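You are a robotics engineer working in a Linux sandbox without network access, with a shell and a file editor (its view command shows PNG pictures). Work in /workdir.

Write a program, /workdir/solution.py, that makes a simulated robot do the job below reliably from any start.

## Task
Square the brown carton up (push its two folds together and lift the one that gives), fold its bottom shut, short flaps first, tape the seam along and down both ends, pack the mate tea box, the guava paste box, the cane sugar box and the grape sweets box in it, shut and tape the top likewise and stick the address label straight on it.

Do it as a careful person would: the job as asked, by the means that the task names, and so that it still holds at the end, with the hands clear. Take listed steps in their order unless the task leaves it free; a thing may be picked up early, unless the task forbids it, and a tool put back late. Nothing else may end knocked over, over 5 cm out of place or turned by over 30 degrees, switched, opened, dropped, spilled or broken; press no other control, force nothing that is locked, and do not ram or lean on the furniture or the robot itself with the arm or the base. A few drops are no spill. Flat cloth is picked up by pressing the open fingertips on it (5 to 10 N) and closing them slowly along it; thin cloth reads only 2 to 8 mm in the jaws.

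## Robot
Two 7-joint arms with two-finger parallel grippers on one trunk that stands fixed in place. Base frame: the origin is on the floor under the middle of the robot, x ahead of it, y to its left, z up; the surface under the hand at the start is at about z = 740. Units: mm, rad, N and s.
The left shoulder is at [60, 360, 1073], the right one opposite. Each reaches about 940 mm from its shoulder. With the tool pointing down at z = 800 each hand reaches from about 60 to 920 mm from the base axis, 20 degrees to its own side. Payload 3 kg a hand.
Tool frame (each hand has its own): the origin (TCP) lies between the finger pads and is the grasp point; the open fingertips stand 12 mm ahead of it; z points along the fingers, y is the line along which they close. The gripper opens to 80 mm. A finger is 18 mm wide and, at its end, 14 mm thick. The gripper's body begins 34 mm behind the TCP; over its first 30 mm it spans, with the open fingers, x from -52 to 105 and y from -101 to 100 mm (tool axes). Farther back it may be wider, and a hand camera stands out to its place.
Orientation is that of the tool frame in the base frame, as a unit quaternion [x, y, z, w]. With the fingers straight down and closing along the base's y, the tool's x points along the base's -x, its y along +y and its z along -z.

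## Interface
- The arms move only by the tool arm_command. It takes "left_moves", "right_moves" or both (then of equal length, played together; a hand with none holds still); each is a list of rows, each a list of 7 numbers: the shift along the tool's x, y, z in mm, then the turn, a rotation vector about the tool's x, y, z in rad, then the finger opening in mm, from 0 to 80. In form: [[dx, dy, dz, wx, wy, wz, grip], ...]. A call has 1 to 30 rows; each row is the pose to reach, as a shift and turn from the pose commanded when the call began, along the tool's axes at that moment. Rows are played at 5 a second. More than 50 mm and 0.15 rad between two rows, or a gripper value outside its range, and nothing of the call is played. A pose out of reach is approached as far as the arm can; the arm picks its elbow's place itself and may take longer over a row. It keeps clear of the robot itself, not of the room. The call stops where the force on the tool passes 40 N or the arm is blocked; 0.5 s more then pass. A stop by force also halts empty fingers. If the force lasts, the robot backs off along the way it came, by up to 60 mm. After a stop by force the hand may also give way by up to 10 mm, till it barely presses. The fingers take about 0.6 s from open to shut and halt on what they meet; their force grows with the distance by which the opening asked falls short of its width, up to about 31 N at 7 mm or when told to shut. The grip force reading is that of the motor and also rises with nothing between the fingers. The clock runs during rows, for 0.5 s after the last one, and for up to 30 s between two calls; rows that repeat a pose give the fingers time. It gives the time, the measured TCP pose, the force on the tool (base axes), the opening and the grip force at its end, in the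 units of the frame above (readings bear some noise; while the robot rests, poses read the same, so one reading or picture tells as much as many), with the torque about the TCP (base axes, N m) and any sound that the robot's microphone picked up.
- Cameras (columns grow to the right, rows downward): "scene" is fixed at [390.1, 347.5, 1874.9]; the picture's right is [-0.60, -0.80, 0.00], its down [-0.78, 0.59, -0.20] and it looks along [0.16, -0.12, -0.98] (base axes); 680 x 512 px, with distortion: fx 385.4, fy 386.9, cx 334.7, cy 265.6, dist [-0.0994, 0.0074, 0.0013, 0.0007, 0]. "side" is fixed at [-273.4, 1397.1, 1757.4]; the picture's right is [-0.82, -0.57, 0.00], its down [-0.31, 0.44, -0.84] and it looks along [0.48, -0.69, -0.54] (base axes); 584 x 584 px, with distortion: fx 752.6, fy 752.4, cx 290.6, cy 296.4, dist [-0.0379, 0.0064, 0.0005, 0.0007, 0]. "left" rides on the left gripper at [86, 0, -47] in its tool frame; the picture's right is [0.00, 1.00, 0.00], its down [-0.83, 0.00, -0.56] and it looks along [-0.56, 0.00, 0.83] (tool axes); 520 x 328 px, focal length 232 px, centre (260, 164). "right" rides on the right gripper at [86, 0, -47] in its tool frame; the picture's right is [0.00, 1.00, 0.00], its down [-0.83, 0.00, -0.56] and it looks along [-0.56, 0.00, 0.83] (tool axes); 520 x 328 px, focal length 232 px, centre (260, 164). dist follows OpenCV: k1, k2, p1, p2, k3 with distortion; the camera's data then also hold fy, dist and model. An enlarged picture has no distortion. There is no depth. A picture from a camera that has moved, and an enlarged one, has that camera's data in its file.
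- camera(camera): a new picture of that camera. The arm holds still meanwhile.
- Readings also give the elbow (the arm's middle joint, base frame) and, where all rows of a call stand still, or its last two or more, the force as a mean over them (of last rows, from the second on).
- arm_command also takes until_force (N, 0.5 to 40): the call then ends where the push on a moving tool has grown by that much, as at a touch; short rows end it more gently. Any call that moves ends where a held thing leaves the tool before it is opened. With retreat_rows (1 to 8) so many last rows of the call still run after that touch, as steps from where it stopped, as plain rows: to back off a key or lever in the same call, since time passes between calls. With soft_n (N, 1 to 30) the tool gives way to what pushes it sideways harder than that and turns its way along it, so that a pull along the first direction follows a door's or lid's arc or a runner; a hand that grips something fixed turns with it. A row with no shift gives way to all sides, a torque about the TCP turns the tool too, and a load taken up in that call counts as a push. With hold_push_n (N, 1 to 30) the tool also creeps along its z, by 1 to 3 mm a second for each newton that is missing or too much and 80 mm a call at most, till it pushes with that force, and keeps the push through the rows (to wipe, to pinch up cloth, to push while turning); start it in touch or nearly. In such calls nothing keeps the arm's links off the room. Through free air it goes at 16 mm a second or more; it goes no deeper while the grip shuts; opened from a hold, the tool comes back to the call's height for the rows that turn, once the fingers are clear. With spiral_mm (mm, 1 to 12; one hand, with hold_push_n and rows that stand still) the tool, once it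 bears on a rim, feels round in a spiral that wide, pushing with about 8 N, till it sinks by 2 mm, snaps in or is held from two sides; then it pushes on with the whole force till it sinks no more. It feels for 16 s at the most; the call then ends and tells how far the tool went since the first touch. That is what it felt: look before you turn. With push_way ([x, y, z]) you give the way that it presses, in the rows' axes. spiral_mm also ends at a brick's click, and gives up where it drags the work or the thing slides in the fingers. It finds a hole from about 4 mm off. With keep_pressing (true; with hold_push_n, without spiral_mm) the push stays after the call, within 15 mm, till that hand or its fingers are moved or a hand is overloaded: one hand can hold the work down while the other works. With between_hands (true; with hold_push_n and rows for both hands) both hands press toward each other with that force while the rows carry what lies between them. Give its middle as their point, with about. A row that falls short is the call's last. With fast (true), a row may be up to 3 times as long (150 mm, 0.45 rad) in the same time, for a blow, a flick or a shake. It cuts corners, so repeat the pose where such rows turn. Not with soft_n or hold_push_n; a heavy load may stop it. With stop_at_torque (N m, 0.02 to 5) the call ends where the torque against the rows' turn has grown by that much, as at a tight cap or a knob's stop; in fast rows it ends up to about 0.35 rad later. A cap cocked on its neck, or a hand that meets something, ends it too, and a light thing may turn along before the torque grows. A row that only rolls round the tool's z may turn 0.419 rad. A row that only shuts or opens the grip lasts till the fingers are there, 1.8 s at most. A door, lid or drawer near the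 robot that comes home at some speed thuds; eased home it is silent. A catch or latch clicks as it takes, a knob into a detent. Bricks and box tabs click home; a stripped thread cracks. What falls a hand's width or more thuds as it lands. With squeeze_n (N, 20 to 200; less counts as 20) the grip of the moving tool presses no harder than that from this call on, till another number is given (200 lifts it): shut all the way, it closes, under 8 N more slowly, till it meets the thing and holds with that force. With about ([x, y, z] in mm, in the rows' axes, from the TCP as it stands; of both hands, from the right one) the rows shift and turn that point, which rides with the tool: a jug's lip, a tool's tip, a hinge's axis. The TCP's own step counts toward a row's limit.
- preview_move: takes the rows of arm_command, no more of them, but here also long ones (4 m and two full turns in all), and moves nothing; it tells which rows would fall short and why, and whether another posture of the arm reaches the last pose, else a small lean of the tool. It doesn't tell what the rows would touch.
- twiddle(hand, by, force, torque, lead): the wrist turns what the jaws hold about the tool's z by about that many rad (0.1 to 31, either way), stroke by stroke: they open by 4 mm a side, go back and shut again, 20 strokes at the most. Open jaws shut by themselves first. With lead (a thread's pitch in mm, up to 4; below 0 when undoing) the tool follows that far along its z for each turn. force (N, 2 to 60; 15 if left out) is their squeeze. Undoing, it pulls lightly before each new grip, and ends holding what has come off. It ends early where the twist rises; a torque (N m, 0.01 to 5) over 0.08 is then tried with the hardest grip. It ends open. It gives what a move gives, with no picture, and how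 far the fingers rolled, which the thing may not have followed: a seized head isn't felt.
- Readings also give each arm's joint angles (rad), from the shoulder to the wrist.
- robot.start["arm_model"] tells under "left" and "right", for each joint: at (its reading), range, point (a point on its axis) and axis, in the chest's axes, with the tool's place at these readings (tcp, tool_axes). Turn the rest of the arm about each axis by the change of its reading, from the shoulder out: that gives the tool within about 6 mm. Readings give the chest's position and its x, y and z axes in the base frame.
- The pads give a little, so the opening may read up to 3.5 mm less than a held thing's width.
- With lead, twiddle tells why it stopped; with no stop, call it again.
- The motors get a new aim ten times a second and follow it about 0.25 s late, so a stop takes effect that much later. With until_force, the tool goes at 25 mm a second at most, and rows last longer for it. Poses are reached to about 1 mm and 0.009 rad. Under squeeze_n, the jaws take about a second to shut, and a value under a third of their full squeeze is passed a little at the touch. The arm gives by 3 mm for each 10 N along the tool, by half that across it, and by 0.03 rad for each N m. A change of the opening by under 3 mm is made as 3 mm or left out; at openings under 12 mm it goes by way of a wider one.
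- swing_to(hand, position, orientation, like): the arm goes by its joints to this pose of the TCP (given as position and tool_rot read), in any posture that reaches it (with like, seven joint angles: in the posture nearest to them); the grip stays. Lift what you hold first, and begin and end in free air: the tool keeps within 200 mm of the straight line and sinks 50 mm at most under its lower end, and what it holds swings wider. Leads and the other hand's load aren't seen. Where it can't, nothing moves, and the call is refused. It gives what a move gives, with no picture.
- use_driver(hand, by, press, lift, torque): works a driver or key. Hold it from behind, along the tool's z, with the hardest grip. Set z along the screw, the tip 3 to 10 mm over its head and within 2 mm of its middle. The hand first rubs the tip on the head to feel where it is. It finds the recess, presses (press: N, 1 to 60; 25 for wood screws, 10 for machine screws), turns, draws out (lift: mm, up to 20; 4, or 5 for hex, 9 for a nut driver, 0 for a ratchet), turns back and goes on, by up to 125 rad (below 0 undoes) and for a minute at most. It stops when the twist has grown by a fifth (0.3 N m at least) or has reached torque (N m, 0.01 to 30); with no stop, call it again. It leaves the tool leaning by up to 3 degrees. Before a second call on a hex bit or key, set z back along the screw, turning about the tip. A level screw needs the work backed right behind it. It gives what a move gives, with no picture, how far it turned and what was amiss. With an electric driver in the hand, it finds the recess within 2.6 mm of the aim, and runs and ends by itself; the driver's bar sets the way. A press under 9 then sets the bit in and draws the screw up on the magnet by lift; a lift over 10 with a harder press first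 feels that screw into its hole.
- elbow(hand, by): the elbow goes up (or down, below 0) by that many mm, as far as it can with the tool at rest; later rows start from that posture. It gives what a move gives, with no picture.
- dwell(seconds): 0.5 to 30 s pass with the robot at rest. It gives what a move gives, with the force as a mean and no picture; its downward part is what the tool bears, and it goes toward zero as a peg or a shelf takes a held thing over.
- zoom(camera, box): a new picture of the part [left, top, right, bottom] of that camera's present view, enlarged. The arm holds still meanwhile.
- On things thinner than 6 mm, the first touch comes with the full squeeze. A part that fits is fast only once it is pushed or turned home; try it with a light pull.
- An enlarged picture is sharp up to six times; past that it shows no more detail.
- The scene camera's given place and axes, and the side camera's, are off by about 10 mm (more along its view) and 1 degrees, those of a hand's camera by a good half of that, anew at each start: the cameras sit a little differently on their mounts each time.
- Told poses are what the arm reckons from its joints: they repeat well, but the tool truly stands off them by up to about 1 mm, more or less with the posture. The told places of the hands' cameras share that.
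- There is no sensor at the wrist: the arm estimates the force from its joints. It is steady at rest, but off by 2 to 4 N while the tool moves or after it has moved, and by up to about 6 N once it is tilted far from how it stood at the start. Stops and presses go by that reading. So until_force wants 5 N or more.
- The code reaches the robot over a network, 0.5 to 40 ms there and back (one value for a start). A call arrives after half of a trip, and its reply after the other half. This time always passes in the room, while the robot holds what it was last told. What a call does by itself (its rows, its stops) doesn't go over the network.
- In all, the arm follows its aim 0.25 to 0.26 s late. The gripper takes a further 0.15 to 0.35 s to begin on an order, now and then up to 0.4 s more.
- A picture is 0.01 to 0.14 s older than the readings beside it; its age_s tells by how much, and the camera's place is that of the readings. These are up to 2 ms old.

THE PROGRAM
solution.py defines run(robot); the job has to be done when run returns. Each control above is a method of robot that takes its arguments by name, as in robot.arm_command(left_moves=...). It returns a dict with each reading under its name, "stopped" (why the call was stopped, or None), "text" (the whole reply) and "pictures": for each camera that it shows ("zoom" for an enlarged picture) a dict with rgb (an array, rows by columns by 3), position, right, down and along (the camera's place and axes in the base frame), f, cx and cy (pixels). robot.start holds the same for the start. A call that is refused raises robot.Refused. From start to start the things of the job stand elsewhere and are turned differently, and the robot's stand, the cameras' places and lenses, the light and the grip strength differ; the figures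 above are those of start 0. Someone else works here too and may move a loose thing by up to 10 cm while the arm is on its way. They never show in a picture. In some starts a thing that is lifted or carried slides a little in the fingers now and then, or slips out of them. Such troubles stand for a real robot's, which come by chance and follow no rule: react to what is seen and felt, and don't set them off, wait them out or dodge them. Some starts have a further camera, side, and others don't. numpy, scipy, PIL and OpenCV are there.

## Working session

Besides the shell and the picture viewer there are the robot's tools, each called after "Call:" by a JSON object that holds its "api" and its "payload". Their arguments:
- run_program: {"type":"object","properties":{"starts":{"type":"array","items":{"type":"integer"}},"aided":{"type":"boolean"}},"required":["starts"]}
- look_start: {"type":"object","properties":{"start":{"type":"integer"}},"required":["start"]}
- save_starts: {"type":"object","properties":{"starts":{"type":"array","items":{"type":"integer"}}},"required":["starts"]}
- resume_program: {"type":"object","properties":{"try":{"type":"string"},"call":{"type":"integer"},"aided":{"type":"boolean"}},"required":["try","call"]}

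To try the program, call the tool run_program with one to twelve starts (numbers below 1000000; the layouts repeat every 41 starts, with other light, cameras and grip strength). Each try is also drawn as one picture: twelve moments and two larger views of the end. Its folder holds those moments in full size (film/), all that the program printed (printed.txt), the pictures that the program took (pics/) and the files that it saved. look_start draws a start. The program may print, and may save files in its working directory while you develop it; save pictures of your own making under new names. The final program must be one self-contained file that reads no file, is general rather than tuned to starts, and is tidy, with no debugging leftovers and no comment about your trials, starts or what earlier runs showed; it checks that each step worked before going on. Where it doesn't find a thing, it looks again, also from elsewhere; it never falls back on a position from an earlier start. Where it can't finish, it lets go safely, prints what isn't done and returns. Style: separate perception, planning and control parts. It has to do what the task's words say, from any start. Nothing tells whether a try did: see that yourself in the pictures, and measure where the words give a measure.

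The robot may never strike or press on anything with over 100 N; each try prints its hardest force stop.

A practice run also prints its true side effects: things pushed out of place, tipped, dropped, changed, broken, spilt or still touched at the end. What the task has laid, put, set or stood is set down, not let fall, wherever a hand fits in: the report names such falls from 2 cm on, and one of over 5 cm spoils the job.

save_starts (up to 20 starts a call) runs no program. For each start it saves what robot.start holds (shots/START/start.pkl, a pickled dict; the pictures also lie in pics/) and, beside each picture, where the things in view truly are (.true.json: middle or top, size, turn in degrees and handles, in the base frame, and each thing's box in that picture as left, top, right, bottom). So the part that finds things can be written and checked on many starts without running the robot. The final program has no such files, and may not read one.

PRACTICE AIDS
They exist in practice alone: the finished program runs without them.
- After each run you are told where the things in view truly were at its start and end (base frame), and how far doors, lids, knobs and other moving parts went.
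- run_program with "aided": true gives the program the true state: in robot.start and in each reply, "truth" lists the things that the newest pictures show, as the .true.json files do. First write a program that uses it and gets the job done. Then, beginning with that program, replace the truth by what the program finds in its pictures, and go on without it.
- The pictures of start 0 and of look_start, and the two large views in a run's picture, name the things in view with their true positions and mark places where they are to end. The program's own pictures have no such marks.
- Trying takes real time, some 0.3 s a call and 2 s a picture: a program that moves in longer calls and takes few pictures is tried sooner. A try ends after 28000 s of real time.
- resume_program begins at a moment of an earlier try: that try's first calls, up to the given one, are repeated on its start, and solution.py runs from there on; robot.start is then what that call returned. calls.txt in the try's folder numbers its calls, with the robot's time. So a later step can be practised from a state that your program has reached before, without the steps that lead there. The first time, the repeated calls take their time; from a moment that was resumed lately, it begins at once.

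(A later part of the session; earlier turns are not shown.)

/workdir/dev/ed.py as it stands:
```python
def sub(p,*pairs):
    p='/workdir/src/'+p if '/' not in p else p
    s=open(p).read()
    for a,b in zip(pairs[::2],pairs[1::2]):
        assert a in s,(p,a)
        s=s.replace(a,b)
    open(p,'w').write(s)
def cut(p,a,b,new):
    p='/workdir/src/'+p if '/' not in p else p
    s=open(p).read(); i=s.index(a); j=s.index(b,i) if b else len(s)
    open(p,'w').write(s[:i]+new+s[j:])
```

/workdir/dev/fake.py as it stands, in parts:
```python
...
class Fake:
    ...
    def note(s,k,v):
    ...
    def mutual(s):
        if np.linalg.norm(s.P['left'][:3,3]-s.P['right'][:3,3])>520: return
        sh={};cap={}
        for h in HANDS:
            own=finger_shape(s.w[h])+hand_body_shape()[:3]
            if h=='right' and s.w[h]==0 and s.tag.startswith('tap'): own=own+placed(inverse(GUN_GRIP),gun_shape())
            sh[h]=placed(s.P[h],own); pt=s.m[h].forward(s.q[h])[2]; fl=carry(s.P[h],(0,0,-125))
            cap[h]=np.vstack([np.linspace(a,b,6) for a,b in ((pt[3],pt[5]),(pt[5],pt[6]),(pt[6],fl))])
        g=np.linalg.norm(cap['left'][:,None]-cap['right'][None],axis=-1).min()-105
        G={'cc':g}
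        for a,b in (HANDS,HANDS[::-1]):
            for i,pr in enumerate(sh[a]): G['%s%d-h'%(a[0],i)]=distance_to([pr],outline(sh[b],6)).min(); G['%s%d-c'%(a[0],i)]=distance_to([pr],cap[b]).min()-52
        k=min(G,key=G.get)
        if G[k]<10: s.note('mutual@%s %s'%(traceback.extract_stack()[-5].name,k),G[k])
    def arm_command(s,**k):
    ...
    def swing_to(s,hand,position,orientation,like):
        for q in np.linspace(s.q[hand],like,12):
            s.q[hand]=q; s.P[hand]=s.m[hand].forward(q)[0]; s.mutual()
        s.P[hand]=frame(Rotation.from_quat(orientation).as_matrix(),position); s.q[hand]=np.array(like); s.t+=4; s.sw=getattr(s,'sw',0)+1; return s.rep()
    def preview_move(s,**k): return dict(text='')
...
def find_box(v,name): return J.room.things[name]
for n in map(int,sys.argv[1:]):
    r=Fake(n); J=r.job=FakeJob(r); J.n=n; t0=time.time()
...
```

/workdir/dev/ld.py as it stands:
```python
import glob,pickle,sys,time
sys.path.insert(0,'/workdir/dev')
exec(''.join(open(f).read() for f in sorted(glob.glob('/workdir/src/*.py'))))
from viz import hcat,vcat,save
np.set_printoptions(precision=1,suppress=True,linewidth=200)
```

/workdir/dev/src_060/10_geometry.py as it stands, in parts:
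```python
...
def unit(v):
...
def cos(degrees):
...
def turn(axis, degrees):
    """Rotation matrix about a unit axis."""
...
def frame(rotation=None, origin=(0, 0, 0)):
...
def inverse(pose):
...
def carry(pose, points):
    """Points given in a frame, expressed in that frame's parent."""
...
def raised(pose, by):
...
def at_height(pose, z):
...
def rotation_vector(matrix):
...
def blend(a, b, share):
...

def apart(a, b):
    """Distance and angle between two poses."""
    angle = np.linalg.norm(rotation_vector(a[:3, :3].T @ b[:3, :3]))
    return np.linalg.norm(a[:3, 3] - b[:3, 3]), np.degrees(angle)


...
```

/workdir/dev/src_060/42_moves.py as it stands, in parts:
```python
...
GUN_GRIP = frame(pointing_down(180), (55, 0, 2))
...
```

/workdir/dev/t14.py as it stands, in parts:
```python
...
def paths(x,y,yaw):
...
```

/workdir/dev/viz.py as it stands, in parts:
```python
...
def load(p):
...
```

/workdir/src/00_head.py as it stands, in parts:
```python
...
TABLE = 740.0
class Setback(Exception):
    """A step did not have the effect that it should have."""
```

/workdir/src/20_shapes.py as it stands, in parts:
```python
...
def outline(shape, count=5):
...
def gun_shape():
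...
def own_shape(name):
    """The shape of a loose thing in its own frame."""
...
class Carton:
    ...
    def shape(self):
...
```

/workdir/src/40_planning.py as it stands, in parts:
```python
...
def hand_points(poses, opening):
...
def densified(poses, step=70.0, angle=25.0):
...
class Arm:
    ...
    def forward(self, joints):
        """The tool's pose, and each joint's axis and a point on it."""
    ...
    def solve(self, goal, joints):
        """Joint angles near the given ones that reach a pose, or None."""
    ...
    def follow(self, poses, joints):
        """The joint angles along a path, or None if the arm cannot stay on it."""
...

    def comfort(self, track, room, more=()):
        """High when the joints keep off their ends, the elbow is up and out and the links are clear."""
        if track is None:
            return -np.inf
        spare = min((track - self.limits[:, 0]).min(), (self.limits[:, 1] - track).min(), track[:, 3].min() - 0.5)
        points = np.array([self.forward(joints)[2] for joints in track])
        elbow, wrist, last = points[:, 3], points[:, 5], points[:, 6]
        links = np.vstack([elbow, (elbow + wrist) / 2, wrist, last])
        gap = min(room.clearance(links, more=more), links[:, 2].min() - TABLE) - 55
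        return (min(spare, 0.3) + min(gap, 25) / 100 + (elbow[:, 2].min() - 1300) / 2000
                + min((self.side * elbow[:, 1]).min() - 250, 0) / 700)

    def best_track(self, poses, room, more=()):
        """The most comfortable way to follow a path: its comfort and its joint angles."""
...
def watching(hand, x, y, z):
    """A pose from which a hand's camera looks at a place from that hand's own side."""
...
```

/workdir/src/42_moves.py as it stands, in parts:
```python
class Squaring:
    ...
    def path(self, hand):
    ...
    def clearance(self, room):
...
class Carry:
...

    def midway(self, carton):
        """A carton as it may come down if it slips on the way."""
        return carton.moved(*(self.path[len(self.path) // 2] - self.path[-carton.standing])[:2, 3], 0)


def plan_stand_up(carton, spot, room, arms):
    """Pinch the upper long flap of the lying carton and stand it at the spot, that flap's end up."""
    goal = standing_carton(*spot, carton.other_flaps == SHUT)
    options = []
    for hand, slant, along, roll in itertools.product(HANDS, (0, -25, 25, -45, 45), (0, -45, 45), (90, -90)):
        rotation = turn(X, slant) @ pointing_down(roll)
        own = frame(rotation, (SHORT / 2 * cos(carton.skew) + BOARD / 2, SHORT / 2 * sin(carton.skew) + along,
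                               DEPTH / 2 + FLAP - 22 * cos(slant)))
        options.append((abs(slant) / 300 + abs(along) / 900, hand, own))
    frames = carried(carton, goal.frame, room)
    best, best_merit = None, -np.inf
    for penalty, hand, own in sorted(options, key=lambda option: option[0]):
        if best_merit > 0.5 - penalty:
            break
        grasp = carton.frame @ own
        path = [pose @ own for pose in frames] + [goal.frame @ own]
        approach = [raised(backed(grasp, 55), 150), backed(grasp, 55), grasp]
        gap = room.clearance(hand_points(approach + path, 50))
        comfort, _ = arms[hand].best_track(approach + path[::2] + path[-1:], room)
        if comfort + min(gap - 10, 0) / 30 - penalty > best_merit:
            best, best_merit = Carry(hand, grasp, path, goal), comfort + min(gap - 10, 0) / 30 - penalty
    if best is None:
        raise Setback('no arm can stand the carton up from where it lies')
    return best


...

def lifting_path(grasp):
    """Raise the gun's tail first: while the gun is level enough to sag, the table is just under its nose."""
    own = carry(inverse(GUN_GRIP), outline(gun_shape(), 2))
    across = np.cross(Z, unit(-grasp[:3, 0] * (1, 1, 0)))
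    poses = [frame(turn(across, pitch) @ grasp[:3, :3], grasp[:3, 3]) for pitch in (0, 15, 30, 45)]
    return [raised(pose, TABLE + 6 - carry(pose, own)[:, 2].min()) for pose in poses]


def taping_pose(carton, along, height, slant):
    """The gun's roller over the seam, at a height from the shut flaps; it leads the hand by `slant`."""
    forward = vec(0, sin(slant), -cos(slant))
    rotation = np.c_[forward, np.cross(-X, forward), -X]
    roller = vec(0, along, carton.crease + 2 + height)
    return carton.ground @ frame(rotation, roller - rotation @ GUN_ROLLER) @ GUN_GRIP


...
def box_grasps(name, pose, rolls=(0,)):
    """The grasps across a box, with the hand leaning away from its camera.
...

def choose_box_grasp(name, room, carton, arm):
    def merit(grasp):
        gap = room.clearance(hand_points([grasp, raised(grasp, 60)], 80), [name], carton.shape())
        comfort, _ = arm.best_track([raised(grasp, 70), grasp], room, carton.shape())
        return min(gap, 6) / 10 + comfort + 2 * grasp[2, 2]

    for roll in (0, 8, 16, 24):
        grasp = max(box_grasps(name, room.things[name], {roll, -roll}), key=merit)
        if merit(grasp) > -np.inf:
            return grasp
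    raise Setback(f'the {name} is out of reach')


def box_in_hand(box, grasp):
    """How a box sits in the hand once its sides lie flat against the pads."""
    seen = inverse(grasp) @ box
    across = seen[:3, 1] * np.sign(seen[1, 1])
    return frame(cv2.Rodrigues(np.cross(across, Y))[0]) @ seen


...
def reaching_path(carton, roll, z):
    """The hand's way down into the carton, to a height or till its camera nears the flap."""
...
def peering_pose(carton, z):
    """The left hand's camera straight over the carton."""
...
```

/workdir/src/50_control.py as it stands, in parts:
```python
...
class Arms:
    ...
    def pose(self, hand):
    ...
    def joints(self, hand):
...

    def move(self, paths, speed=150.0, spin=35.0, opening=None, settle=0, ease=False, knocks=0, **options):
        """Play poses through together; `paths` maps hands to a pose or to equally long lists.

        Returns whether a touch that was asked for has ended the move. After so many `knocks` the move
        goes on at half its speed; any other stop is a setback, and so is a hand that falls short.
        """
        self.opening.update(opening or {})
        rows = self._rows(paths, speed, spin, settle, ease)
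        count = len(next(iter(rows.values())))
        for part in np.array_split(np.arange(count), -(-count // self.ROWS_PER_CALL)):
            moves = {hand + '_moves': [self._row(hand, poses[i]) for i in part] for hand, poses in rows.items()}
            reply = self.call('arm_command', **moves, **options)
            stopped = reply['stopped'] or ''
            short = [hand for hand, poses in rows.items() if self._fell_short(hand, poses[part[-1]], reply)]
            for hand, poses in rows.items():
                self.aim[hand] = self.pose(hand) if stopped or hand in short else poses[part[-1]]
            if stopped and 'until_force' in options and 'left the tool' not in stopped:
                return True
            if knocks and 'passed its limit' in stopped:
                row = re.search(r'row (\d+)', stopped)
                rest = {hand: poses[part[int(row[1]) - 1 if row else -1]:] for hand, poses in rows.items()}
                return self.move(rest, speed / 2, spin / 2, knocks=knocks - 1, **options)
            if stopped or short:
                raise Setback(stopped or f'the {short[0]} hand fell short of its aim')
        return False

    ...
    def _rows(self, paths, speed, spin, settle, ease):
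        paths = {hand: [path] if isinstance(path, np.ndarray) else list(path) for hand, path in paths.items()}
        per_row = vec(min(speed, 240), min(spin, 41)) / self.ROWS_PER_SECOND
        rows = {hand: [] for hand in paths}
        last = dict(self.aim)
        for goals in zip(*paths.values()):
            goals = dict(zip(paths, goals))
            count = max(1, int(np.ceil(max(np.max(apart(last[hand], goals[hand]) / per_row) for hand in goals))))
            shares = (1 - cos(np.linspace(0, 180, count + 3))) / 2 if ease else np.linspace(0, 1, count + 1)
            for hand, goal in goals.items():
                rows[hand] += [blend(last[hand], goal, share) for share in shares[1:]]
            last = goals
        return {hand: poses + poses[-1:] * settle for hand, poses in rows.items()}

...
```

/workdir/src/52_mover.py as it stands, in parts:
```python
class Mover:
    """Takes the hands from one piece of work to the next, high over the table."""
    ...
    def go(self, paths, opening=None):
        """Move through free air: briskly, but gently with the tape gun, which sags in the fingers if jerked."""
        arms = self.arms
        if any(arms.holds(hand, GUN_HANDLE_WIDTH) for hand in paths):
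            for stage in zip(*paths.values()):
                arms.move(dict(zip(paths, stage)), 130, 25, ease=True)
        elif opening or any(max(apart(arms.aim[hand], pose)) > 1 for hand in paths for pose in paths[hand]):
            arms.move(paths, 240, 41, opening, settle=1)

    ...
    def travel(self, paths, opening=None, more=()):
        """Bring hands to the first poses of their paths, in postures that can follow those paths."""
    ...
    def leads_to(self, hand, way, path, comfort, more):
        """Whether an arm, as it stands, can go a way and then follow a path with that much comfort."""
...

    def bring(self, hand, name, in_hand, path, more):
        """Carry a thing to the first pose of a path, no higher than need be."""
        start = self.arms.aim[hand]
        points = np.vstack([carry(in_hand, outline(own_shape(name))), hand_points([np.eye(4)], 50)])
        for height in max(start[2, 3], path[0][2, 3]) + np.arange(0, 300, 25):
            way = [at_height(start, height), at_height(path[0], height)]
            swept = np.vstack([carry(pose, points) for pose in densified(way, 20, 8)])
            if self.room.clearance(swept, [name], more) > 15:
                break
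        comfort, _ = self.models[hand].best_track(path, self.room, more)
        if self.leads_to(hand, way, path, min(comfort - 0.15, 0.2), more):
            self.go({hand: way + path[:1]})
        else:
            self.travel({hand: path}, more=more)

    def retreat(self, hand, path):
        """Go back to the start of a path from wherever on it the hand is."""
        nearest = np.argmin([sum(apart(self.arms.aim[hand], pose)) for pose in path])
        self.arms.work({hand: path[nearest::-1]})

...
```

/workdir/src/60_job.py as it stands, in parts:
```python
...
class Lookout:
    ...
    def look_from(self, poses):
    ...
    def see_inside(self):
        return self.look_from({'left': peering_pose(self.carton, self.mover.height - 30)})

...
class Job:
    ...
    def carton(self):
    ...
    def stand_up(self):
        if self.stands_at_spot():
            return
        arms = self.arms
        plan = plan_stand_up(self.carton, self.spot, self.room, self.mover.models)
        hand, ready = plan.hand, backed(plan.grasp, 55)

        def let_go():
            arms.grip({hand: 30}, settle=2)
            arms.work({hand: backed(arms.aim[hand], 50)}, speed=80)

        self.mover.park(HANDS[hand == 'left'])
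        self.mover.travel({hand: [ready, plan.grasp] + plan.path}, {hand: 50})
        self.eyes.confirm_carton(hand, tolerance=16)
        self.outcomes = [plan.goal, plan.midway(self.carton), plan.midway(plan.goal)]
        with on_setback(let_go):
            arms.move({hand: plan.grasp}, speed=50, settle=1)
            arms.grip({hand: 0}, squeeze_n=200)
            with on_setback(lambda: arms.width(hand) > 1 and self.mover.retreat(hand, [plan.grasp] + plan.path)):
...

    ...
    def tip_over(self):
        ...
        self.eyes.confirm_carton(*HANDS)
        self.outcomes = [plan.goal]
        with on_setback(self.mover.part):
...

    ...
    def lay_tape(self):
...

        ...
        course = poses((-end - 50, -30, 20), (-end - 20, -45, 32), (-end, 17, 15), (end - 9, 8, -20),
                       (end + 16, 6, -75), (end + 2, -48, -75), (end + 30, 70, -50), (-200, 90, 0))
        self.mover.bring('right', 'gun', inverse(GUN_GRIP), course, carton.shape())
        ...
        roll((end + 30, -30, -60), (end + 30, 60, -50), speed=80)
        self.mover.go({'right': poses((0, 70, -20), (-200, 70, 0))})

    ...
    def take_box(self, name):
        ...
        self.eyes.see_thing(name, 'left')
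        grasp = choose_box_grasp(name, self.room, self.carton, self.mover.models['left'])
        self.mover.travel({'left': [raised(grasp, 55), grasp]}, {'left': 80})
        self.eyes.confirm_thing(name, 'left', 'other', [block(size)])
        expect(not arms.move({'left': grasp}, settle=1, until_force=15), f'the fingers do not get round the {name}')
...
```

```bash
cd /workdir; cat > /tmp/e.py <<'E'
exec(open('dev/ed.py').read())
cut('42_moves.py','\n    def midway','\n\ndef plan_stand_up','')
sub('60_job.py','[plan.goal, plan.midway(self.carton), plan.midway(plan.goal)]','[plan.goal]')
E
python3 /tmp/e.py; dev/mk.sh ov.py; (timeout 500 python3 dev/fake.py 0 2 7 13 > /tmp/f1 2>&1 & timeout 500 python3 dev/fake.py 1 26 27 36 > /tmp/f2 2>&1; wait); cat /tmp/f1 /tmp/f2 | cut -c1-600
```

```text
built 2163
0 edge 405 foot 885 spot [575.  30.] t742 sw6 cpu18 [shubot:mutual@work r2-h 2.3] [shubot:mutual@work l2-h -7.0] [pacmattea:mutual@go r3-c -29.1] [pacguapas:mutual@go r3-c -29.1] [paccansug:mutual@go r3-c -29.1] [pacgraswe:mutual@go r3-c -29.1] [shutop:mutual@go r3-c -29.1] [shutop:mutual@go l3-c -2.5] [shutop:mutual@work l2-h 2.3] [shutop:mutual@work r2-h -7.0]
2 edge 405 foot 905 spot [575.  15.] t734 sw5 cpu18 [shubot:mutual@work l2-h -7.0] [shubot:mutual@work r2-h -3.8] [pacmattea:mutual@go r3-c -29.1] [pacguapas:mutual@go r3-c -29.1] [paccansug:mutual@go r3-c -29.1] [pacgraswe:mutual@go r3-c -29.1] [shutop:mutual@go r3-c -29.1] [shutop:mutual@go l3-c -1.9] [shutop:mutual@work l2-h 2.3] [shutop:mutual@work r2-h -7.0]
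7 edge 400 foot 845 spot [575. -75.] t778 sw7 cpu20 [shubot:mutual@work l2-h -3.8] [shubot:mutual@work r2-h -7.0] [opetop:mutual@go r2-c -7.1] [pacmattea:mutual@go r3-c -27.5] [pacguapas:mutual@go r3-c -27.5] [paccansug:mutual@go r3-c -27.5] [pacgraswe:mutual@go r3-c -27.5] [shutop:mutual@go r3-c -27.5] [shutop:mutual@swing r3-c -7.6] [shutop:mutual@work l2-h -7.0] [shutop:mutual@work r2-h -5.2] [shutop:l stretch 0.6]
13 edge 400 foot 770 spot [575.   0.] t751 sw7 cpu19 [squ:l gap 1.0] [shubot:mutual@work r2-h -7.0] [shubot:mutual@work l2-h -5.2] [pacmattea:mutual@go r3-c -29.1] [pacguapas:mutual@go r3-c -29.1] [pacguapas:l j2 0.0] [pacguapas:l j7 0.0] [pacguapas:l UNREACH 0.0] [paccansug:mutual@go r3-c -29.1] [pacgraswe:mutual@go r3-c -29.1] [shutop:mutual@go r3-c -29.1] [shutop:mutual@go l3-c -1.4] [shutop:mutual@work l2-h -7.0] [shutop:mutual@work r2-h -3.8]
1 edge 485 foot 975 spot [590.  30.] t875 sw11 cpu22 [shubot:mutual@work r2-h -3.8] [shubot:mutual@work l2-h -7.0] [tapbot:r stretch 0.5] [tapbot:r UNREACH 0.0] [tapbot:SETBACK the work is out of the right arm's reach 0.0] [puttapgunbac:r stretch 0.5] [puttapgunbac:r UNREACH 0.0] [puttapgunbac:SETBACK the work is out of the right arm's reach 0.0] [laydow:r UNREACH 0.0] [pacmattea:mutual@go r3-c -29.1] [pacguapas:mutual@go r3-c -29.1] [paccansug:mutual@go r3-c -29.1] [pacgraswe:mutual@go r3-c -29.1] [shutop:mutual@go r3-c -28.3] [shutop:mutual@go l3-c 5.6] [shutop:mutual@work r2-h -5.2] [shutop
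26 edge 540 foot 1005 spot [635.  15.] t522 sw5 cpu14 [shubot:mutual@work r2-h -7.0] [shubot:mutual@work l2-h -3.8] [tapbot:SETBACK the work is out of the right arm's reach 0.0] [pacmattea:mutual@go r3-c -29.1] [pacguapas:mutual@go r3-c -29.1] [paccansug:mutual@go r3-c -29.1] [pacgraswe:mutual@go r3-c -29.1] [shutop:mutual@go r3-c -29.1] [shutop:mutual@work r2-h 2.3] [shutop:mutual@work l2-h -7.0] [taptop:SETBACK the work is out of the right arm's reach 0.0]
27 edge 410 foot 890 spot [545.  60.] t901 sw14 cpu28 [shubot:mutual@work l2-h -5.2] [shubot:mutual@work r2-h -7.0] [tapbot:r stretch 0.5] [tapbot:r UNREACH 0.0] [tapbot:SETBACK the work is out of the right arm's reach 0.0] [puttapgunbac:r stretch 0.5] [puttapgunbac:r UNREACH 0.0] [puttapgunbac:SETBACK the work is out of the right arm's reach 0.0] [laydow:r UNREACH 0.0] [pacmattea:mutual@go r3-c -28.7] [pacguapas:mutual@go r3-c -28.7] [paccansug:mutual@go r3-c -28.7] [pacgraswe:mutual@go r3-c -28.7] [shutop:mutual@go r3-c -28.1] [shutop:mutual@go l3-c 3.8] [shutop:mutual@work r2-h -7.0] [shuto
36 edge 415 foot 990 spot [575.  60.] t761 sw7 cpu19 [shubot:mutual@work r2-h -7.0] [shubot:mutual@work l2-h -3.8] [tapbot:r UNREACH 0.0] [tapbot:r stretch 0.5] [pacmattea:mutual@go r3-c -28.7] [pacguapas:mutual@go r3-c -28.7] [paccansug:mutual@go r3-c -28.7] [pacgraswe:mutual@go r3-c -28.7] [shutop:mutual@go r3-c -28.7] [shutop:mutual@go l3-c -5.0] [shutop:mutual@work l2-h -7.0] [shutop:mutual@work r2-h -3.8] [taptop:r stretch 0.5] [stilab:r j4 0.0]
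```

```bash
cd /workdir; cat > /tmp/e.py <<'E'
exec(open('dev/ed.py').read())
cut('42_moves.py','def lifting_path','def taping_pose','''def lifting_path(grasp):
    """Raise the gun's tail first: while the gun is level enough to sag, the table is just under its nose."""
    own = carry(inverse(GUN_GRIP), outline(gun_shape(), 2))
    back = unit(grasp[:3, 0] * (1, 1, 0))
    poses = [frame(turn(np.cross(back, Z), pitch) @ grasp[:3, :3], grasp[:3, 3] + 2.5 * pitch * back)
             for pitch in (0, 10, 20, 30)]
    return [raised(pose, TABLE + 6 - carry(pose, own)[:, 2].min()) for pose in poses]


''')
sub('10_geometry.py','''def apart(''','''def halfway(a, b):
    """The pose halfway from one to another; if the turn is a large one, also that of the way round the other side."""
    middle = blend(a, b, 0.5)
    if apart(a, b)[1] < 120:
        return [middle]
    return [middle, middle @ frame(turn(unit(rotation_vector(a[:3, :3].T @ b[:3, :3])), 180))]


def apart(''')
cut('52_mover.py','    def bring','    def retreat','''    def bring(self, hand, name, in_hand, path, more):
        """Carry a thing to the first pose of a path, no higher than need be."""
        start = self.arms.aim[hand]
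        points = np.vstack([carry(in_hand, outline(own_shape(name))), hand_points([np.eye(4)], 50)])
        comfort, _ = self.models[hand].best_track(path, self.room, more)
        for height in max(start[2, 3], path[0][2, 3]) + np.arange(0, 300, 30):
            for middle in halfway(start, path[0]):
                way = [at_height(pose, height) for pose in (start, middle, path[0])]
                swept = np.vstack([carry(pose, points) for pose in densified(way, 20, 8)])
                if (self.room.clearance(swept, [name], more) > 15 and swept[:, 2].min() > TABLE + 30
                        and self.leads_to(hand, way, path, min(comfort - 0.15, 0.15), more)):
                    return self.go({hand: way + path[:1]})
        return self.travel({hand: path}, more=more)

''')
sub('60_job.py','''        return self.look_from({'left': peering_pose(self.carton, self.mover.height - 30)})''',
'''        x, y = self.carton.frame[:2, 3]
        return self.look_from({'left': peering_pose(self.carton, self.mover.height),
                               'right': watching('right', x, y - 170, self.mover.height)})[:1]''')
sub('dev/fake.py',"if G[k]<10: s.note('mutual@%s %s'%(traceback.extract_stack()[-5].name,k),G[k])","if G[k]<(-8 if k[1:]=='2-h' else 0): s.note('mutual@%s %s'%([f.name for f in traceback.extract_stack() if f.name not in ('go','work','move','call','arm_command','mutual','travel')][-1],k),G[k])",
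"s.sw=getattr(s,'sw',0)+1;","s.sw=getattr(s,'sw',0)+1; [s.note('swing with load',0) for _ in [0] if s.w[hand]==0 and s.tag[:3] in('tap','pac','sti','put')];")
E
python3 /tmp/e.py; cat > dev/fk.sh <<'E'
#!/bin/bash
# fk.sh layouts... : offline kinematic check on two processors
cd /workdir; a=(); b=(); i=0; for n in "$@"; do if ((i++ % 2)); then a+=($n); else b+=($n); fi; done
python3 dev/fake.py ${a[@]} > /tmp/f1 2>&1 & python3 dev/fake.py ${b[@]} > /tmp/f2 2>&1; wait; cat /tmp/f1 /tmp/f2 | sed 's/edge [0-9]* foot [0-9]* //' | sort -n | cut -c1-${W:-420}
E
chmod +x dev/fk.sh; dev/fk.sh 0 2 7 13 1 26 27 36
```

```text
0 spot [575.  30.] t733 sw6 cpu17 [stilab:swing with load 0.0]
1 spot [590.  30.] t733 sw6 cpu18 
2 spot [575.  15.] t725 sw5 cpu17 [stilab:swing with load 0.0]
7 spot [575. -75.] t767 sw7 cpu20 [tapbot:r UNREACH 0.0] [tapbot:r j6 0.0] [tapbot:swing with load 0.0] [shutop:l stretch 0.6]
13 spot [575.   0.] t743 sw7 cpu19 [squ:l gap 1.0] [pacguapas:l j2 0.0] [pacguapas:l j7 0.0] [pacguapas:l UNREACH 0.0] [pacguapas:swing with load 0.0]
26 spot [635.  15.] t748 sw5 cpu21 [taptop:swing with load 0.0]
27 spot [545.  60.] t762 sw8 cpu24 [stilab:r j5 0.0] [stilab:swing with load 0.0]
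36 spot [575.  60.] t748 sw4 cpu19 [stilab:r j4 0.0]
```

```bash
cd /workdir; dev/fk.sh 3 4 5 6 8 9 10 11 12 14 15 16 17 18 19 20 21 22 23 24 25 28 29 30 31 32 33 34 35 37 38 39 40 | sed 's/\[stilab:swing with load 0.0\]/LS/; s/ 0\.0\]/]/g'
```

```text
3 spot [590.  30.] t741 sw5 cpu19 [pacguapas:swing with load]
4 spot [575.  30.] t738 sw6 cpu19 [laydow:r gap -1.8] [pacguapas:swing with load]
5 spot [590.   0.] t748 sw4 cpu21 [pacguapas:swing with load]
6 spot [575.  15.] t737 sw6 cpu21 [pacmattea:l gap 1.0] [pacguapas:swing with load] [paccansug:l stretch 0.5]
8 spot [590.  15.] t748 sw4 cpu21 
9 spot [575.  15.] t737 sw2 cpu21 
10 spot [575.   0.] t731 sw5 cpu20 [taptop:swing with load]
11 spot [575.  15.] t743 sw5 cpu21 [squ:l gap 1.0] [pacmattea:mutual@swing_to r3-c -26.0] [pacgraswe:swing with load]
12 spot [575.  15.] t736 sw2 cpu21 
14 spot [575.  30.] t742 sw7 cpu19 
15 spot [575. -15.] t746 sw8 cpu21 [pacguapas:l j7] [pacguapas:swing with load]
16 spot [575.  15.] t746 sw5 cpu23 [paccansug:swing with load]
17 spot [575.  30.] t732 sw6 cpu20 [squ:l gap 1.0] LS
18 spot [575. -60.] t764 sw8 cpu24 [pacmattea:swing with load]
19 spot [575. -15.] t748 sw5 cpu23 [pacguapas:l UNREACH] [pacguapas:swing with load]
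20 spot [575.  30.] t753 sw7 cpu23 
21 spot [575. -15.] t742 sw5 cpu20 
22 spot [575. -30.] t746 sw7 cpu21 LS
23 spot [575.  15.] t750 sw3 cpu21 
24 spot [575.  30.] t749 sw6 cpu24 [pacguapas:swing with load] LS
25 spot [575.  15.] t743 sw8 cpu19 [pacguapas:l j6] [pacguapas:mutual@swing_to r3-c -26.0]
28 spot [575. -45.] t743 sw3 cpu21 
29 spot [575.  15.] t751 sw8 cpu21 [pacguapas:swing with load] LS
30 spot [575.  30.] t735 sw7 cpu22 [pacmattea:swing with load] LS
31 spot [635.  15.] t743 sw5 cpu22 [taptop:r stretch 0.6] [taptop:swing with load]
32 spot [575.  15.] t736 sw6 cpu20 [pacguapas:swing with load]
33 spot [575.  30.] t742 sw8 cpu20 [pacmattea:mutual@swing_to r3-c -26.0] LS
34 spot [590.   0.] t742 sw7 cpu20 [pacmattea:swing with load] [pacguapas:swing with load]
35 spot [575.   0.] t755 sw5 cpu21 [pacguapas:mutual@swing_to cc -26.2]
37 spot [575.  15.] t745 sw4 cpu21 [pacguapas:swing with load]
38 spot [575.  45.] t756 sw7 cpu27 LS
39 spot [605. -30.] t738 sw4 cpu22 [pacmattea:swing with load]
40 spot [635.  15.] t753 sw5 cpu22 [squ:l gap 1.0]
```

```bash
cd /workdir; cat > /tmp/e.py <<'E'
exec(open('dev/ed.py').read())
cut('42_moves.py','def choose_box_grasp','def box_in_hand','''def plan_box_pick(name, room, carton, arm):
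    """The way to a box and, if the arm can go on from there without a change of posture, into the carton."""
    def rated(grasp):
        pick = [raised(grasp, 55), grasp]
        onward = [at_height(grasp, carton.crease + 150), *reaching_path(carton, 0, TABLE + 50)[::4]]
        gap = room.clearance(hand_points(pick, 80), [name], carton.shape())
        return [(min(gap, 6) / 10 + 2 * grasp[2, 2] + arm.best_track(path, room, carton.shape())[0] - penalty, path)
                for path, penalty in ((pick + onward, 0), (pick, 0.35))]

    for roll in (0, 8, 16, 24):
        options = [option for grasp in box_grasps(name, room.things[name], {roll, -roll}) for option in rated(grasp)]
        merit, path = max(options, key=lambda option: option[0])
        if merit > -np.inf:
            return path
    raise Setback(f'the {name} is out of reach')


''')
sub('60_job.py','''        grasp = choose_box_grasp(name, self.room, self.carton, self.mover.models['left'])
        self.mover.travel({'left': [raised(grasp, 55), grasp]}, {'left': 80})
''','''        path = plan_box_pick(name, self.room, self.carton, self.mover.models['left'])
        grasp = path[1]
        self.mover.travel({'left': path}, {'left': 80}, self.carton.shape())
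''')
sub('dev/fake.py',"for n in map(int,sys.argv[1:]):","""if V=='3':
    _lt=Mover.leads_to
    def lt(s,hand,way,path,comfort,more):
        m=s.models[hand]; a=m.follow([s.arms.aim[hand]]+way,s.arms.joints(hand)); b=None if a is None else m.follow(way[-1:]+path,a[-1])
        if len(way)>1 and r.tag.startswith(os.environ['T']): print(r.tag,way[0][:3,3],way[-1][:3,3],'want %.2f across %.2f path %.2f'%(comfort,m.comfort(a,s.room),m.comfort(b,s.room,more)),s.arms.joints(hand),None if a is None else (a.min(0),a.max(0)))
        return _lt(s,hand,way,path,comfort,more)
    Mover.leads_to=lt
for n in map(int,sys.argv[1:]):""")
E
python3 /tmp/e.py; (V=3 T=taptop python3 dev/fake.py 26 10 | cut -c1-260 | awk 'NR<=5 || /spot/{print; if(/spot/)NR=0}' > /tmp/f1 & V=3 T=tapbot python3 dev/fake.py 7 | cut -c1-260 | head -12 > /tmp/f2; wait); cat /tmp/f1 /tmp/f2; python3 -c "
import pickle;print(pickle.load(open('shots/0/start.pkl','rb'))['arm_model']['right']['range'])"
```

```text
taptop [ 724.1 -264.4 1018.9] [ 633.  -239.8 1018.9] want -0.19 across -inf path -inf [ 0.5  1.1 -0.6  0.9  0.3  1.7 -0.1] None
taptop [ 724.1 -264.4 1048.9] [ 633.  -239.8 1048.9] want -0.19 across -inf path -inf [ 0.5  1.1 -0.6  0.9  0.3  1.7 -0.1] None
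taptop [ 724.1 -264.4 1048.9] [ 633.  -239.8 1048.9] want -0.19 across -inf path -inf [ 0.5  1.1 -0.6  0.9  0.3  1.7 -0.1] None
taptop [ 724.1 -264.4 1078.9] [ 633.  -239.8 1078.9] want -0.19 across -inf path -inf [ 0.5  1.1 -0.6  0.9  0.3  1.7 -0.1] None
taptop [ 724.1 -264.4 1078.9] [ 633.  -239.8 1078.9] want -0.19 across -inf path -inf [ 0.5  1.1 -0.6  0.9  0.3  1.7 -0.1] None
26 edge 540 foot 1005 spot [635.  15.] t752 sw6 cpu26 [taptop:swing with load 0.0]
taptop [ 563.1 -404.4  988.9] [ 565.6 -254.6  988.9] want -0.11 across -inf path -inf [ 0.9  0.8 -1.   2.   0.4  1.3 -0.5] None
taptop [ 563.1 -404.4  988.9] [ 565.6 -254.6  988.9] want -0.11 across 0.02 path -inf [ 0.9  0.8 -1.   2.   0.4  1.3 -0.5] (array([ 0.7, -1.7, -1.9,  1.8,  0.2,  1. , -1.3]), array([ 1.6,  0.8, -1. ,  2.7,  2.8,  1.8,  0.4]))
taptop [ 563.1 -404.4 1018.9] [ 565.6 -254.6 1018.9] want -0.11 across -inf path -inf [ 0.9  0.8 -1.   2.   0.4  1.3 -0.5] None
taptop [ 563.1 -404.4 1018.9] [ 565.6 -254.6 1018.9] want -0.11 across -inf path -inf [ 0.9  0.8 -1.   2.   0.4  1.3 -0.5] None
taptop [ 563.1 -404.4 1048.9] [ 565.6 -254.6 1048.9] want -0.11 across -inf path -inf [ 0.9  0.8 -1.   2.   0.4  1.3 -0.5] None
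10 edge 470 foot 895 spot [575.   0.] t732 sw5 cpu25 [taptop:swing with load 0.0]
tapbot [ 495.1 -381.7 1063.1] [ 528.8 -325.6 1063.1] want 0.07 across -inf path -inf [-0.4  0.3  0.4  2.2 -0.2  1.2  0. ] None
tapbot [ 495.1 -381.7 1093.1] [ 528.8 -325.6 1093.1] want 0.07 across 0.45 path 0.25 [-0.4  0.3  0.4  2.2 -0.2  1.2  0. ] (array([-0.4, -0.5,  0.4,  2. , -2.7,  0.7, -0.4]), array([-0.3,  0.3,  0.6,  2.8, -0.1,  1.7,  0.3]))
UNREACH tapbot ['tape', 'lay_tape', 'go'] right [ 547.3 -220.8 1185.2] [-1.1 -1.4  1.2  2.7 -0.4 -0.5 -1.8]
UNREACH tapbot ['tape', 'lay_tape', 'go'] right [ 542.4 -248.3 1185.1] [-1.1 -1.4  1.2  2.7 -0.4 -0.5 -1.8]
UNREACH tapbot ['tape', 'lay_tape', 'go'] right [ 538.3 -271.6 1185.1] [-1.1 -1.4  1.2  2.7 -0.4 -0.5 -1.8]
UNREACH tapbot ['tape', 'lay_tape', 'go'] right [ 535.2 -289.3 1185. ] [-1.1 -1.4  1.2  2.7 -0.4 -0.5 -1.8]
UNREACH tapbot ['tape', 'lay_tape', 'go'] right [ 533.2 -300.4 1185. ] [-1.1 -1.4  1.2  2.7 -0.4 -0.5 -1.8]
UNREACH tapbot ['tape', 'lay_tape', 'go'] right [ 532.6 -304.1 1185. ] [-1.1 -1.4  1.2  2.7 -0.4 -0.5 -1.8]
tapbot [ 532.6 -304.1 1185. ] [ 495.1 -381.7 1185. ] want 0.15 across -inf path -inf [-1.1 -1.4  1.2  2.7 -0.4 -0.5 -1.8] None
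tapbot [ 532.6 -304.1 1185. ] [ 495.1 -381.7 1185. ] want 0.15 across -inf path -inf [-1.1 -1.4  1.2  2.7 -0.4 -0.5 -1.8] None
tapbot [ 532.6 -304.1 1215. ] [ 495.1 -381.7 1215. ] want 0.15 across -inf path -inf [-1.1 -1.4  1.2  2.7 -0.4 -0.5 -1.8] None
tapbot [ 532.6 -304.1 1215. ] [ 495.1 -381.7 1215. ] want 0.15 across -inf path -inf [-1.1 -1.4  1.2  2.7 -0.4 -0.5 -1.8] None
[[-2.86234, 2.86234], [-1.72788, 1.72788], [-2.86234, 2.86234], [0.10472, 3.03687], [-2.86234, 2.86234], [-0.57596, 3.12414], [-3.64774, 2.07694]]
```

```bash
cd /workdir; cat > /tmp/e.py <<'E'
exec(open('dev/ed.py').read())
cut('10_geometry.py','def halfway','def apart','')
cut('52_mover.py','    def bring','    def retreat','''    def bring(self, hand, name, in_hand, path, more):
        """Carry a thing to the first pose of a path, no higher than need be."""
        model, start = self.models[hand], self.arms.aim[hand]
        points = np.vstack([carry(in_hand, outline(own_shape(name))), hand_points([np.eye(4)], 50)])
        comfort, track = model.best_track(path, self.room, more)
        for rise in range(0, 330, 30) if track is not None else ():
            height = min(start[2, 3], path[0][2, 3]) + rise
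            way = model.arc([raised(pose, max(height - pose[2, 3], 0)) for pose in (start, path[0])],
                            [self.arms.joints(hand), track[0]])
            if way:
                swept = np.vstack([carry(pose, points) for pose in densified(way, 20, 8)])
                if (self.room.clearance(swept, [name], more) > 15 and swept[:, 2].min() > TABLE + 3
                        and self.leads_to(hand, way, path, min(comfort - 0.15, 0.1), more)):
                    return self.go({hand: way + path[:1]})
        return self.travel({hand: path}, more=more)

''')
sub('52_mover.py','''            for stage in zip(*paths.values()):
                arms.move(dict(zip(paths, stage)), 130, 25, ease=True)
''','''            arms.move(paths, 90, 28, settle=1)
''')
sub('50_control.py','settle=0, ease=False, knocks','settle=0, knocks','settle, ease)','settle)','''            shares = (1 - cos(np.linspace(0, 180, count + 3))) / 2 if ease else np.linspace(0, 1, count + 1)
''','','for share in shares[1:]]','for share in np.linspace(0, 1, count + 1)[1:]]')
sub('40_planning.py','''    def comfort(''','''    def arc(self, ends, postures):
        """The poses between two ends as the joints turn evenly, in postures near the given ones; [] if there are none."""
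        first, last = (self.solve(pose, joints) for pose, joints in zip(ends, postures))
        if first is None or last is None:
            return []
        count = 2 + int(np.abs(last - first).max() / 0.35)
        return [ends[0], *(self.forward(joints)[0] for joints in np.linspace(first, last, count + 1)[1:-1]), ends[1]]

    def comfort(''')
sub('60_job.py',"(end + 2, -48, -75), (end + 30, 70, -50), (-200, 90, 0))","(end + 2, -48, -75), (end + 30, 60, -50), (0, 70, -20))","poses((0, 70, -20), (-200, 70, 0))","poses((0, 70, -20))")
E
python3 /tmp/e.py; dev/fk.sh 0 3 4 5 7 10 13 15 16 19 25 26 31 34 | sed 's/\[stilab:swing with load 0.0\]/LS/; s/ 0\.0\]/]/g'
```

```text
0 spot [575.  30.] t716 sw6 cpu23 LS
3 spot [590.  30.] t727 sw4 cpu24 
4 spot [575.  30.] t728 sw7 cpu24 [laydow:r gap -1.8] [pacguapas:swing with load] [shutop:mutual@swing_to r2-c -28.9] [shutop:mutual@swing_to r0-c -30.8] [shutop:mutual@fold_short_flaps r2-c -10.6]
5 spot [590.   0.] t735 sw3 cpu25 
7 spot [575. -75.] t758 sw7 cpu25 [shutop:l stretch 0.6]
10 spot [575.   0.] t719 sw5 cpu23 [taptop:swing with load]
13 spot [575.   0.] t722 sw5 cpu23 [squ:l gap 1.0]
15 spot [575. -15.] t726 sw5 cpu22 
16 spot [575.  15.] t733 sw5 cpu25 [paccansug:swing with load]
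19 spot [575. -15.] t735 sw5 cpu26 [pacguapas:l UNREACH] [pacguapas:swing with load]
25 spot [575.  15.] t726 sw6 cpu23 [pacguapas:l j6]
26 spot [635.  15.] t730 sw5 cpu24 
31 spot [635.  15.] t725 sw4 cpu26 
34 spot [590.   0.] t727 sw7 cpu26 [pacmattea:swing with load] [pacguapas:swing with load]
```

```bash
cd /workdir; (V=3 T=taptop python3 dev/fake.py 10 | cut -c1-260 | head -8 > /tmp/f1 & V=3 T=pacgua python3 dev/fake.py 19 4 | cut -c1-260 | awk 'NR<=7 || /spot/{print; if(/spot/)NR=0}' > /tmp/f2; wait); cat /tmp/f1 /tmp/f2
```

```text
taptop [ 563.1 -404.4 1046.3] [ 565.6 -254.6 1046.3] want -0.11 across -inf path -inf [ 1.   0.8 -1.1  2.   0.4  1.3 -0.5] None
taptop [ 563.1 -404.4 1076.3] [ 565.6 -254.6 1076.3] want -0.11 across -inf path -inf [ 1.   0.8 -1.1  2.   0.4  1.3 -0.5] None
taptop [ 563.1 -404.4 1106.3] [ 565.6 -254.6 1106.3] want -0.11 across -inf path -inf [ 1.   0.8 -1.1  2.   0.4  1.3 -0.5] None
taptop [ 563.1 -404.4 1136.3] [ 565.6 -254.6 1136.3] want -0.11 across -inf path -inf [ 1.   0.8 -1.1  2.   0.4  1.3 -0.5] None
taptop [ 563.1 -404.4 1166.3] [ 565.6 -254.6 1166.3] want -0.11 across -inf path -inf [ 1.   0.8 -1.1  2.   0.4  1.3 -0.5] None
taptop [ 573.8   29.2 1111.5] [ 563.1 -404.4  966.3] want 0.10 across 0.57 path 0.54 [ 1.3  0.1 -0.4  2.2 -2.1  1.  -1. ] (array([ 0.6,  0.1, -0.7,  1.9, -2.1,  1. , -1. ]), array([ 1.3,  0.4, -0.4,  2.2, -0.1,  1.4, -0.2]))
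10 edge 470 foot 895 spot [575.   0.] t719 sw5 cpu28 [taptop:swing with load 0.0]
pacguapas [517.9 331.  936. ] [ 557.   -14.  1012.8] want -0.20 across -inf path -inf [ 0.7  0.4 -0.4  2.4  2.2  0.1  1.1] None
pacguapas [517.9 331.  966. ] [ 557.   -14.  1012.8] want -0.20 across -inf path -inf [ 0.7  0.4 -0.4  2.4  2.2  0.1  1.1] None
pacguapas [517.9 331.  996. ] [ 557.   -14.  1012.8] want -0.20 across -inf path -inf [ 0.7  0.4 -0.4  2.4  2.2  0.1  1.1] None
UNREACH pacguapas ['travel', 'rise', 'go'] left [517.9 331.  916. ] [ 0.5  0.1 -0.2  2.6  1.5 -0.   1.8]
UNREACH pacguapas ['travel', 'rise', 'go'] left [517.9 331.  916. ] [ 0.5  0.1 -0.2  2.6  1.5 -0.   1.8]
19 edge 445 foot 880 spot [575. -15.] t735 sw5 cpu30 [pacguapas:l UNREACH 0.0] [pacguapas:swing with load 0.0]
pacguapas [572.  450.3 816. ] [ 557.    29.5 1012.8] want -0.16 across 0.35 path -0.21 [-2.  -0.9  2.   2.4  1.9  0.8  1.6] (array([-2. , -0.9,  1.1,  1.5,  0.8,  0.8,  0.1]), array([-1.1, -0.1,  2. ,  2.4,  1.9,  1.8,  1.5]))
pacguapas [572.  450.3 846. ] [ 557.    29.5 1012.8] want -0.16 across 0.37 path -0.20 [-2.  -0.9  2.   2.4  1.9  0.8  1.6] (array([-2. , -0.9,  1.1,  1.5,  0.7,  0.8,  0.2]), array([-1.1, -0.1,  2.1,  2.4,  1.9,  1.7,  1.6]))
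pacguapas [572.  450.3 876. ] [ 557.    29.5 1012.8] want -0.16 across 0.37 path -0.20 [-2.  -0.9  2.   2.4  1.9  0.8  1.6] (array([-2. , -0.9,  1.2,  1.5,  0.7,  0.7,  0.2]), array([-1.1, -0.2,  2.1,  2.4,  1.9,  1.7,  1.6]))
pacguapas [572.  450.3 906. ] [ 557.    29.5 1012.8] want -0.16 across 0.37 path -0.20 [-2.  -0.9  2.   2.4  1.9  0.8  1.6] (array([-2. , -0.9,  1.2,  1.5,  0.7,  0.7,  0.2]), array([-1.2, -0.2,  2.1,  2.4,  1.9,  1.7,  1.7]))
pacguapas [572.  450.3 936. ] [ 557.    29.5 1012.8] want -0.16 across 0.38 path -0.20 [-2.  -0.9  2.   2.4  1.9  0.8  1.6] (array([-2. , -0.9,  1.2,  1.5,  0.7,  0.7,  0.2]), array([-1.2, -0.2,  2.1,  2.5,  1.9,  1.7,  1.8]))
pacguapas [572.  450.3 966. ] [ 557.    29.5 1012.8] want -0.16 across 0.31 path -0.20 [-2.  -0.9  2.   2.4  1.9  0.8  1.6] (array([-2. , -0.9,  1.2,  1.5,  0.7,  0.7,  0.2]), array([-1.3, -0.3,  2.1,  2.5,  1.9,  1.7,  1.8]))
pacguapas [572.  450.3 996. ] [ 557.    29.5 1012.8] want -0.16 across 0.26 path -0.20 [-2.  -0.9  2.   2.4  1.9  0.8  1.6] (array([-2. , -0.9,  1.1,  1.5,  0.7,  0.7,  0.2]), array([-1.3, -0.3,  2.1,  2.5,  1.9,  1.7,  1.9]))
4 edge 395 foot 840 spot [575.  30.] t728 sw7 cpu28 [laydow:r gap -1.8] [pacguapas:swing with load 0.0] [shutop:mutual@swing_to r2-c -28.9] [shutop:mutual@swing_to r0-c -30.8] [shutop:mutual@fold_short_flaps r2-c -10.6]
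```

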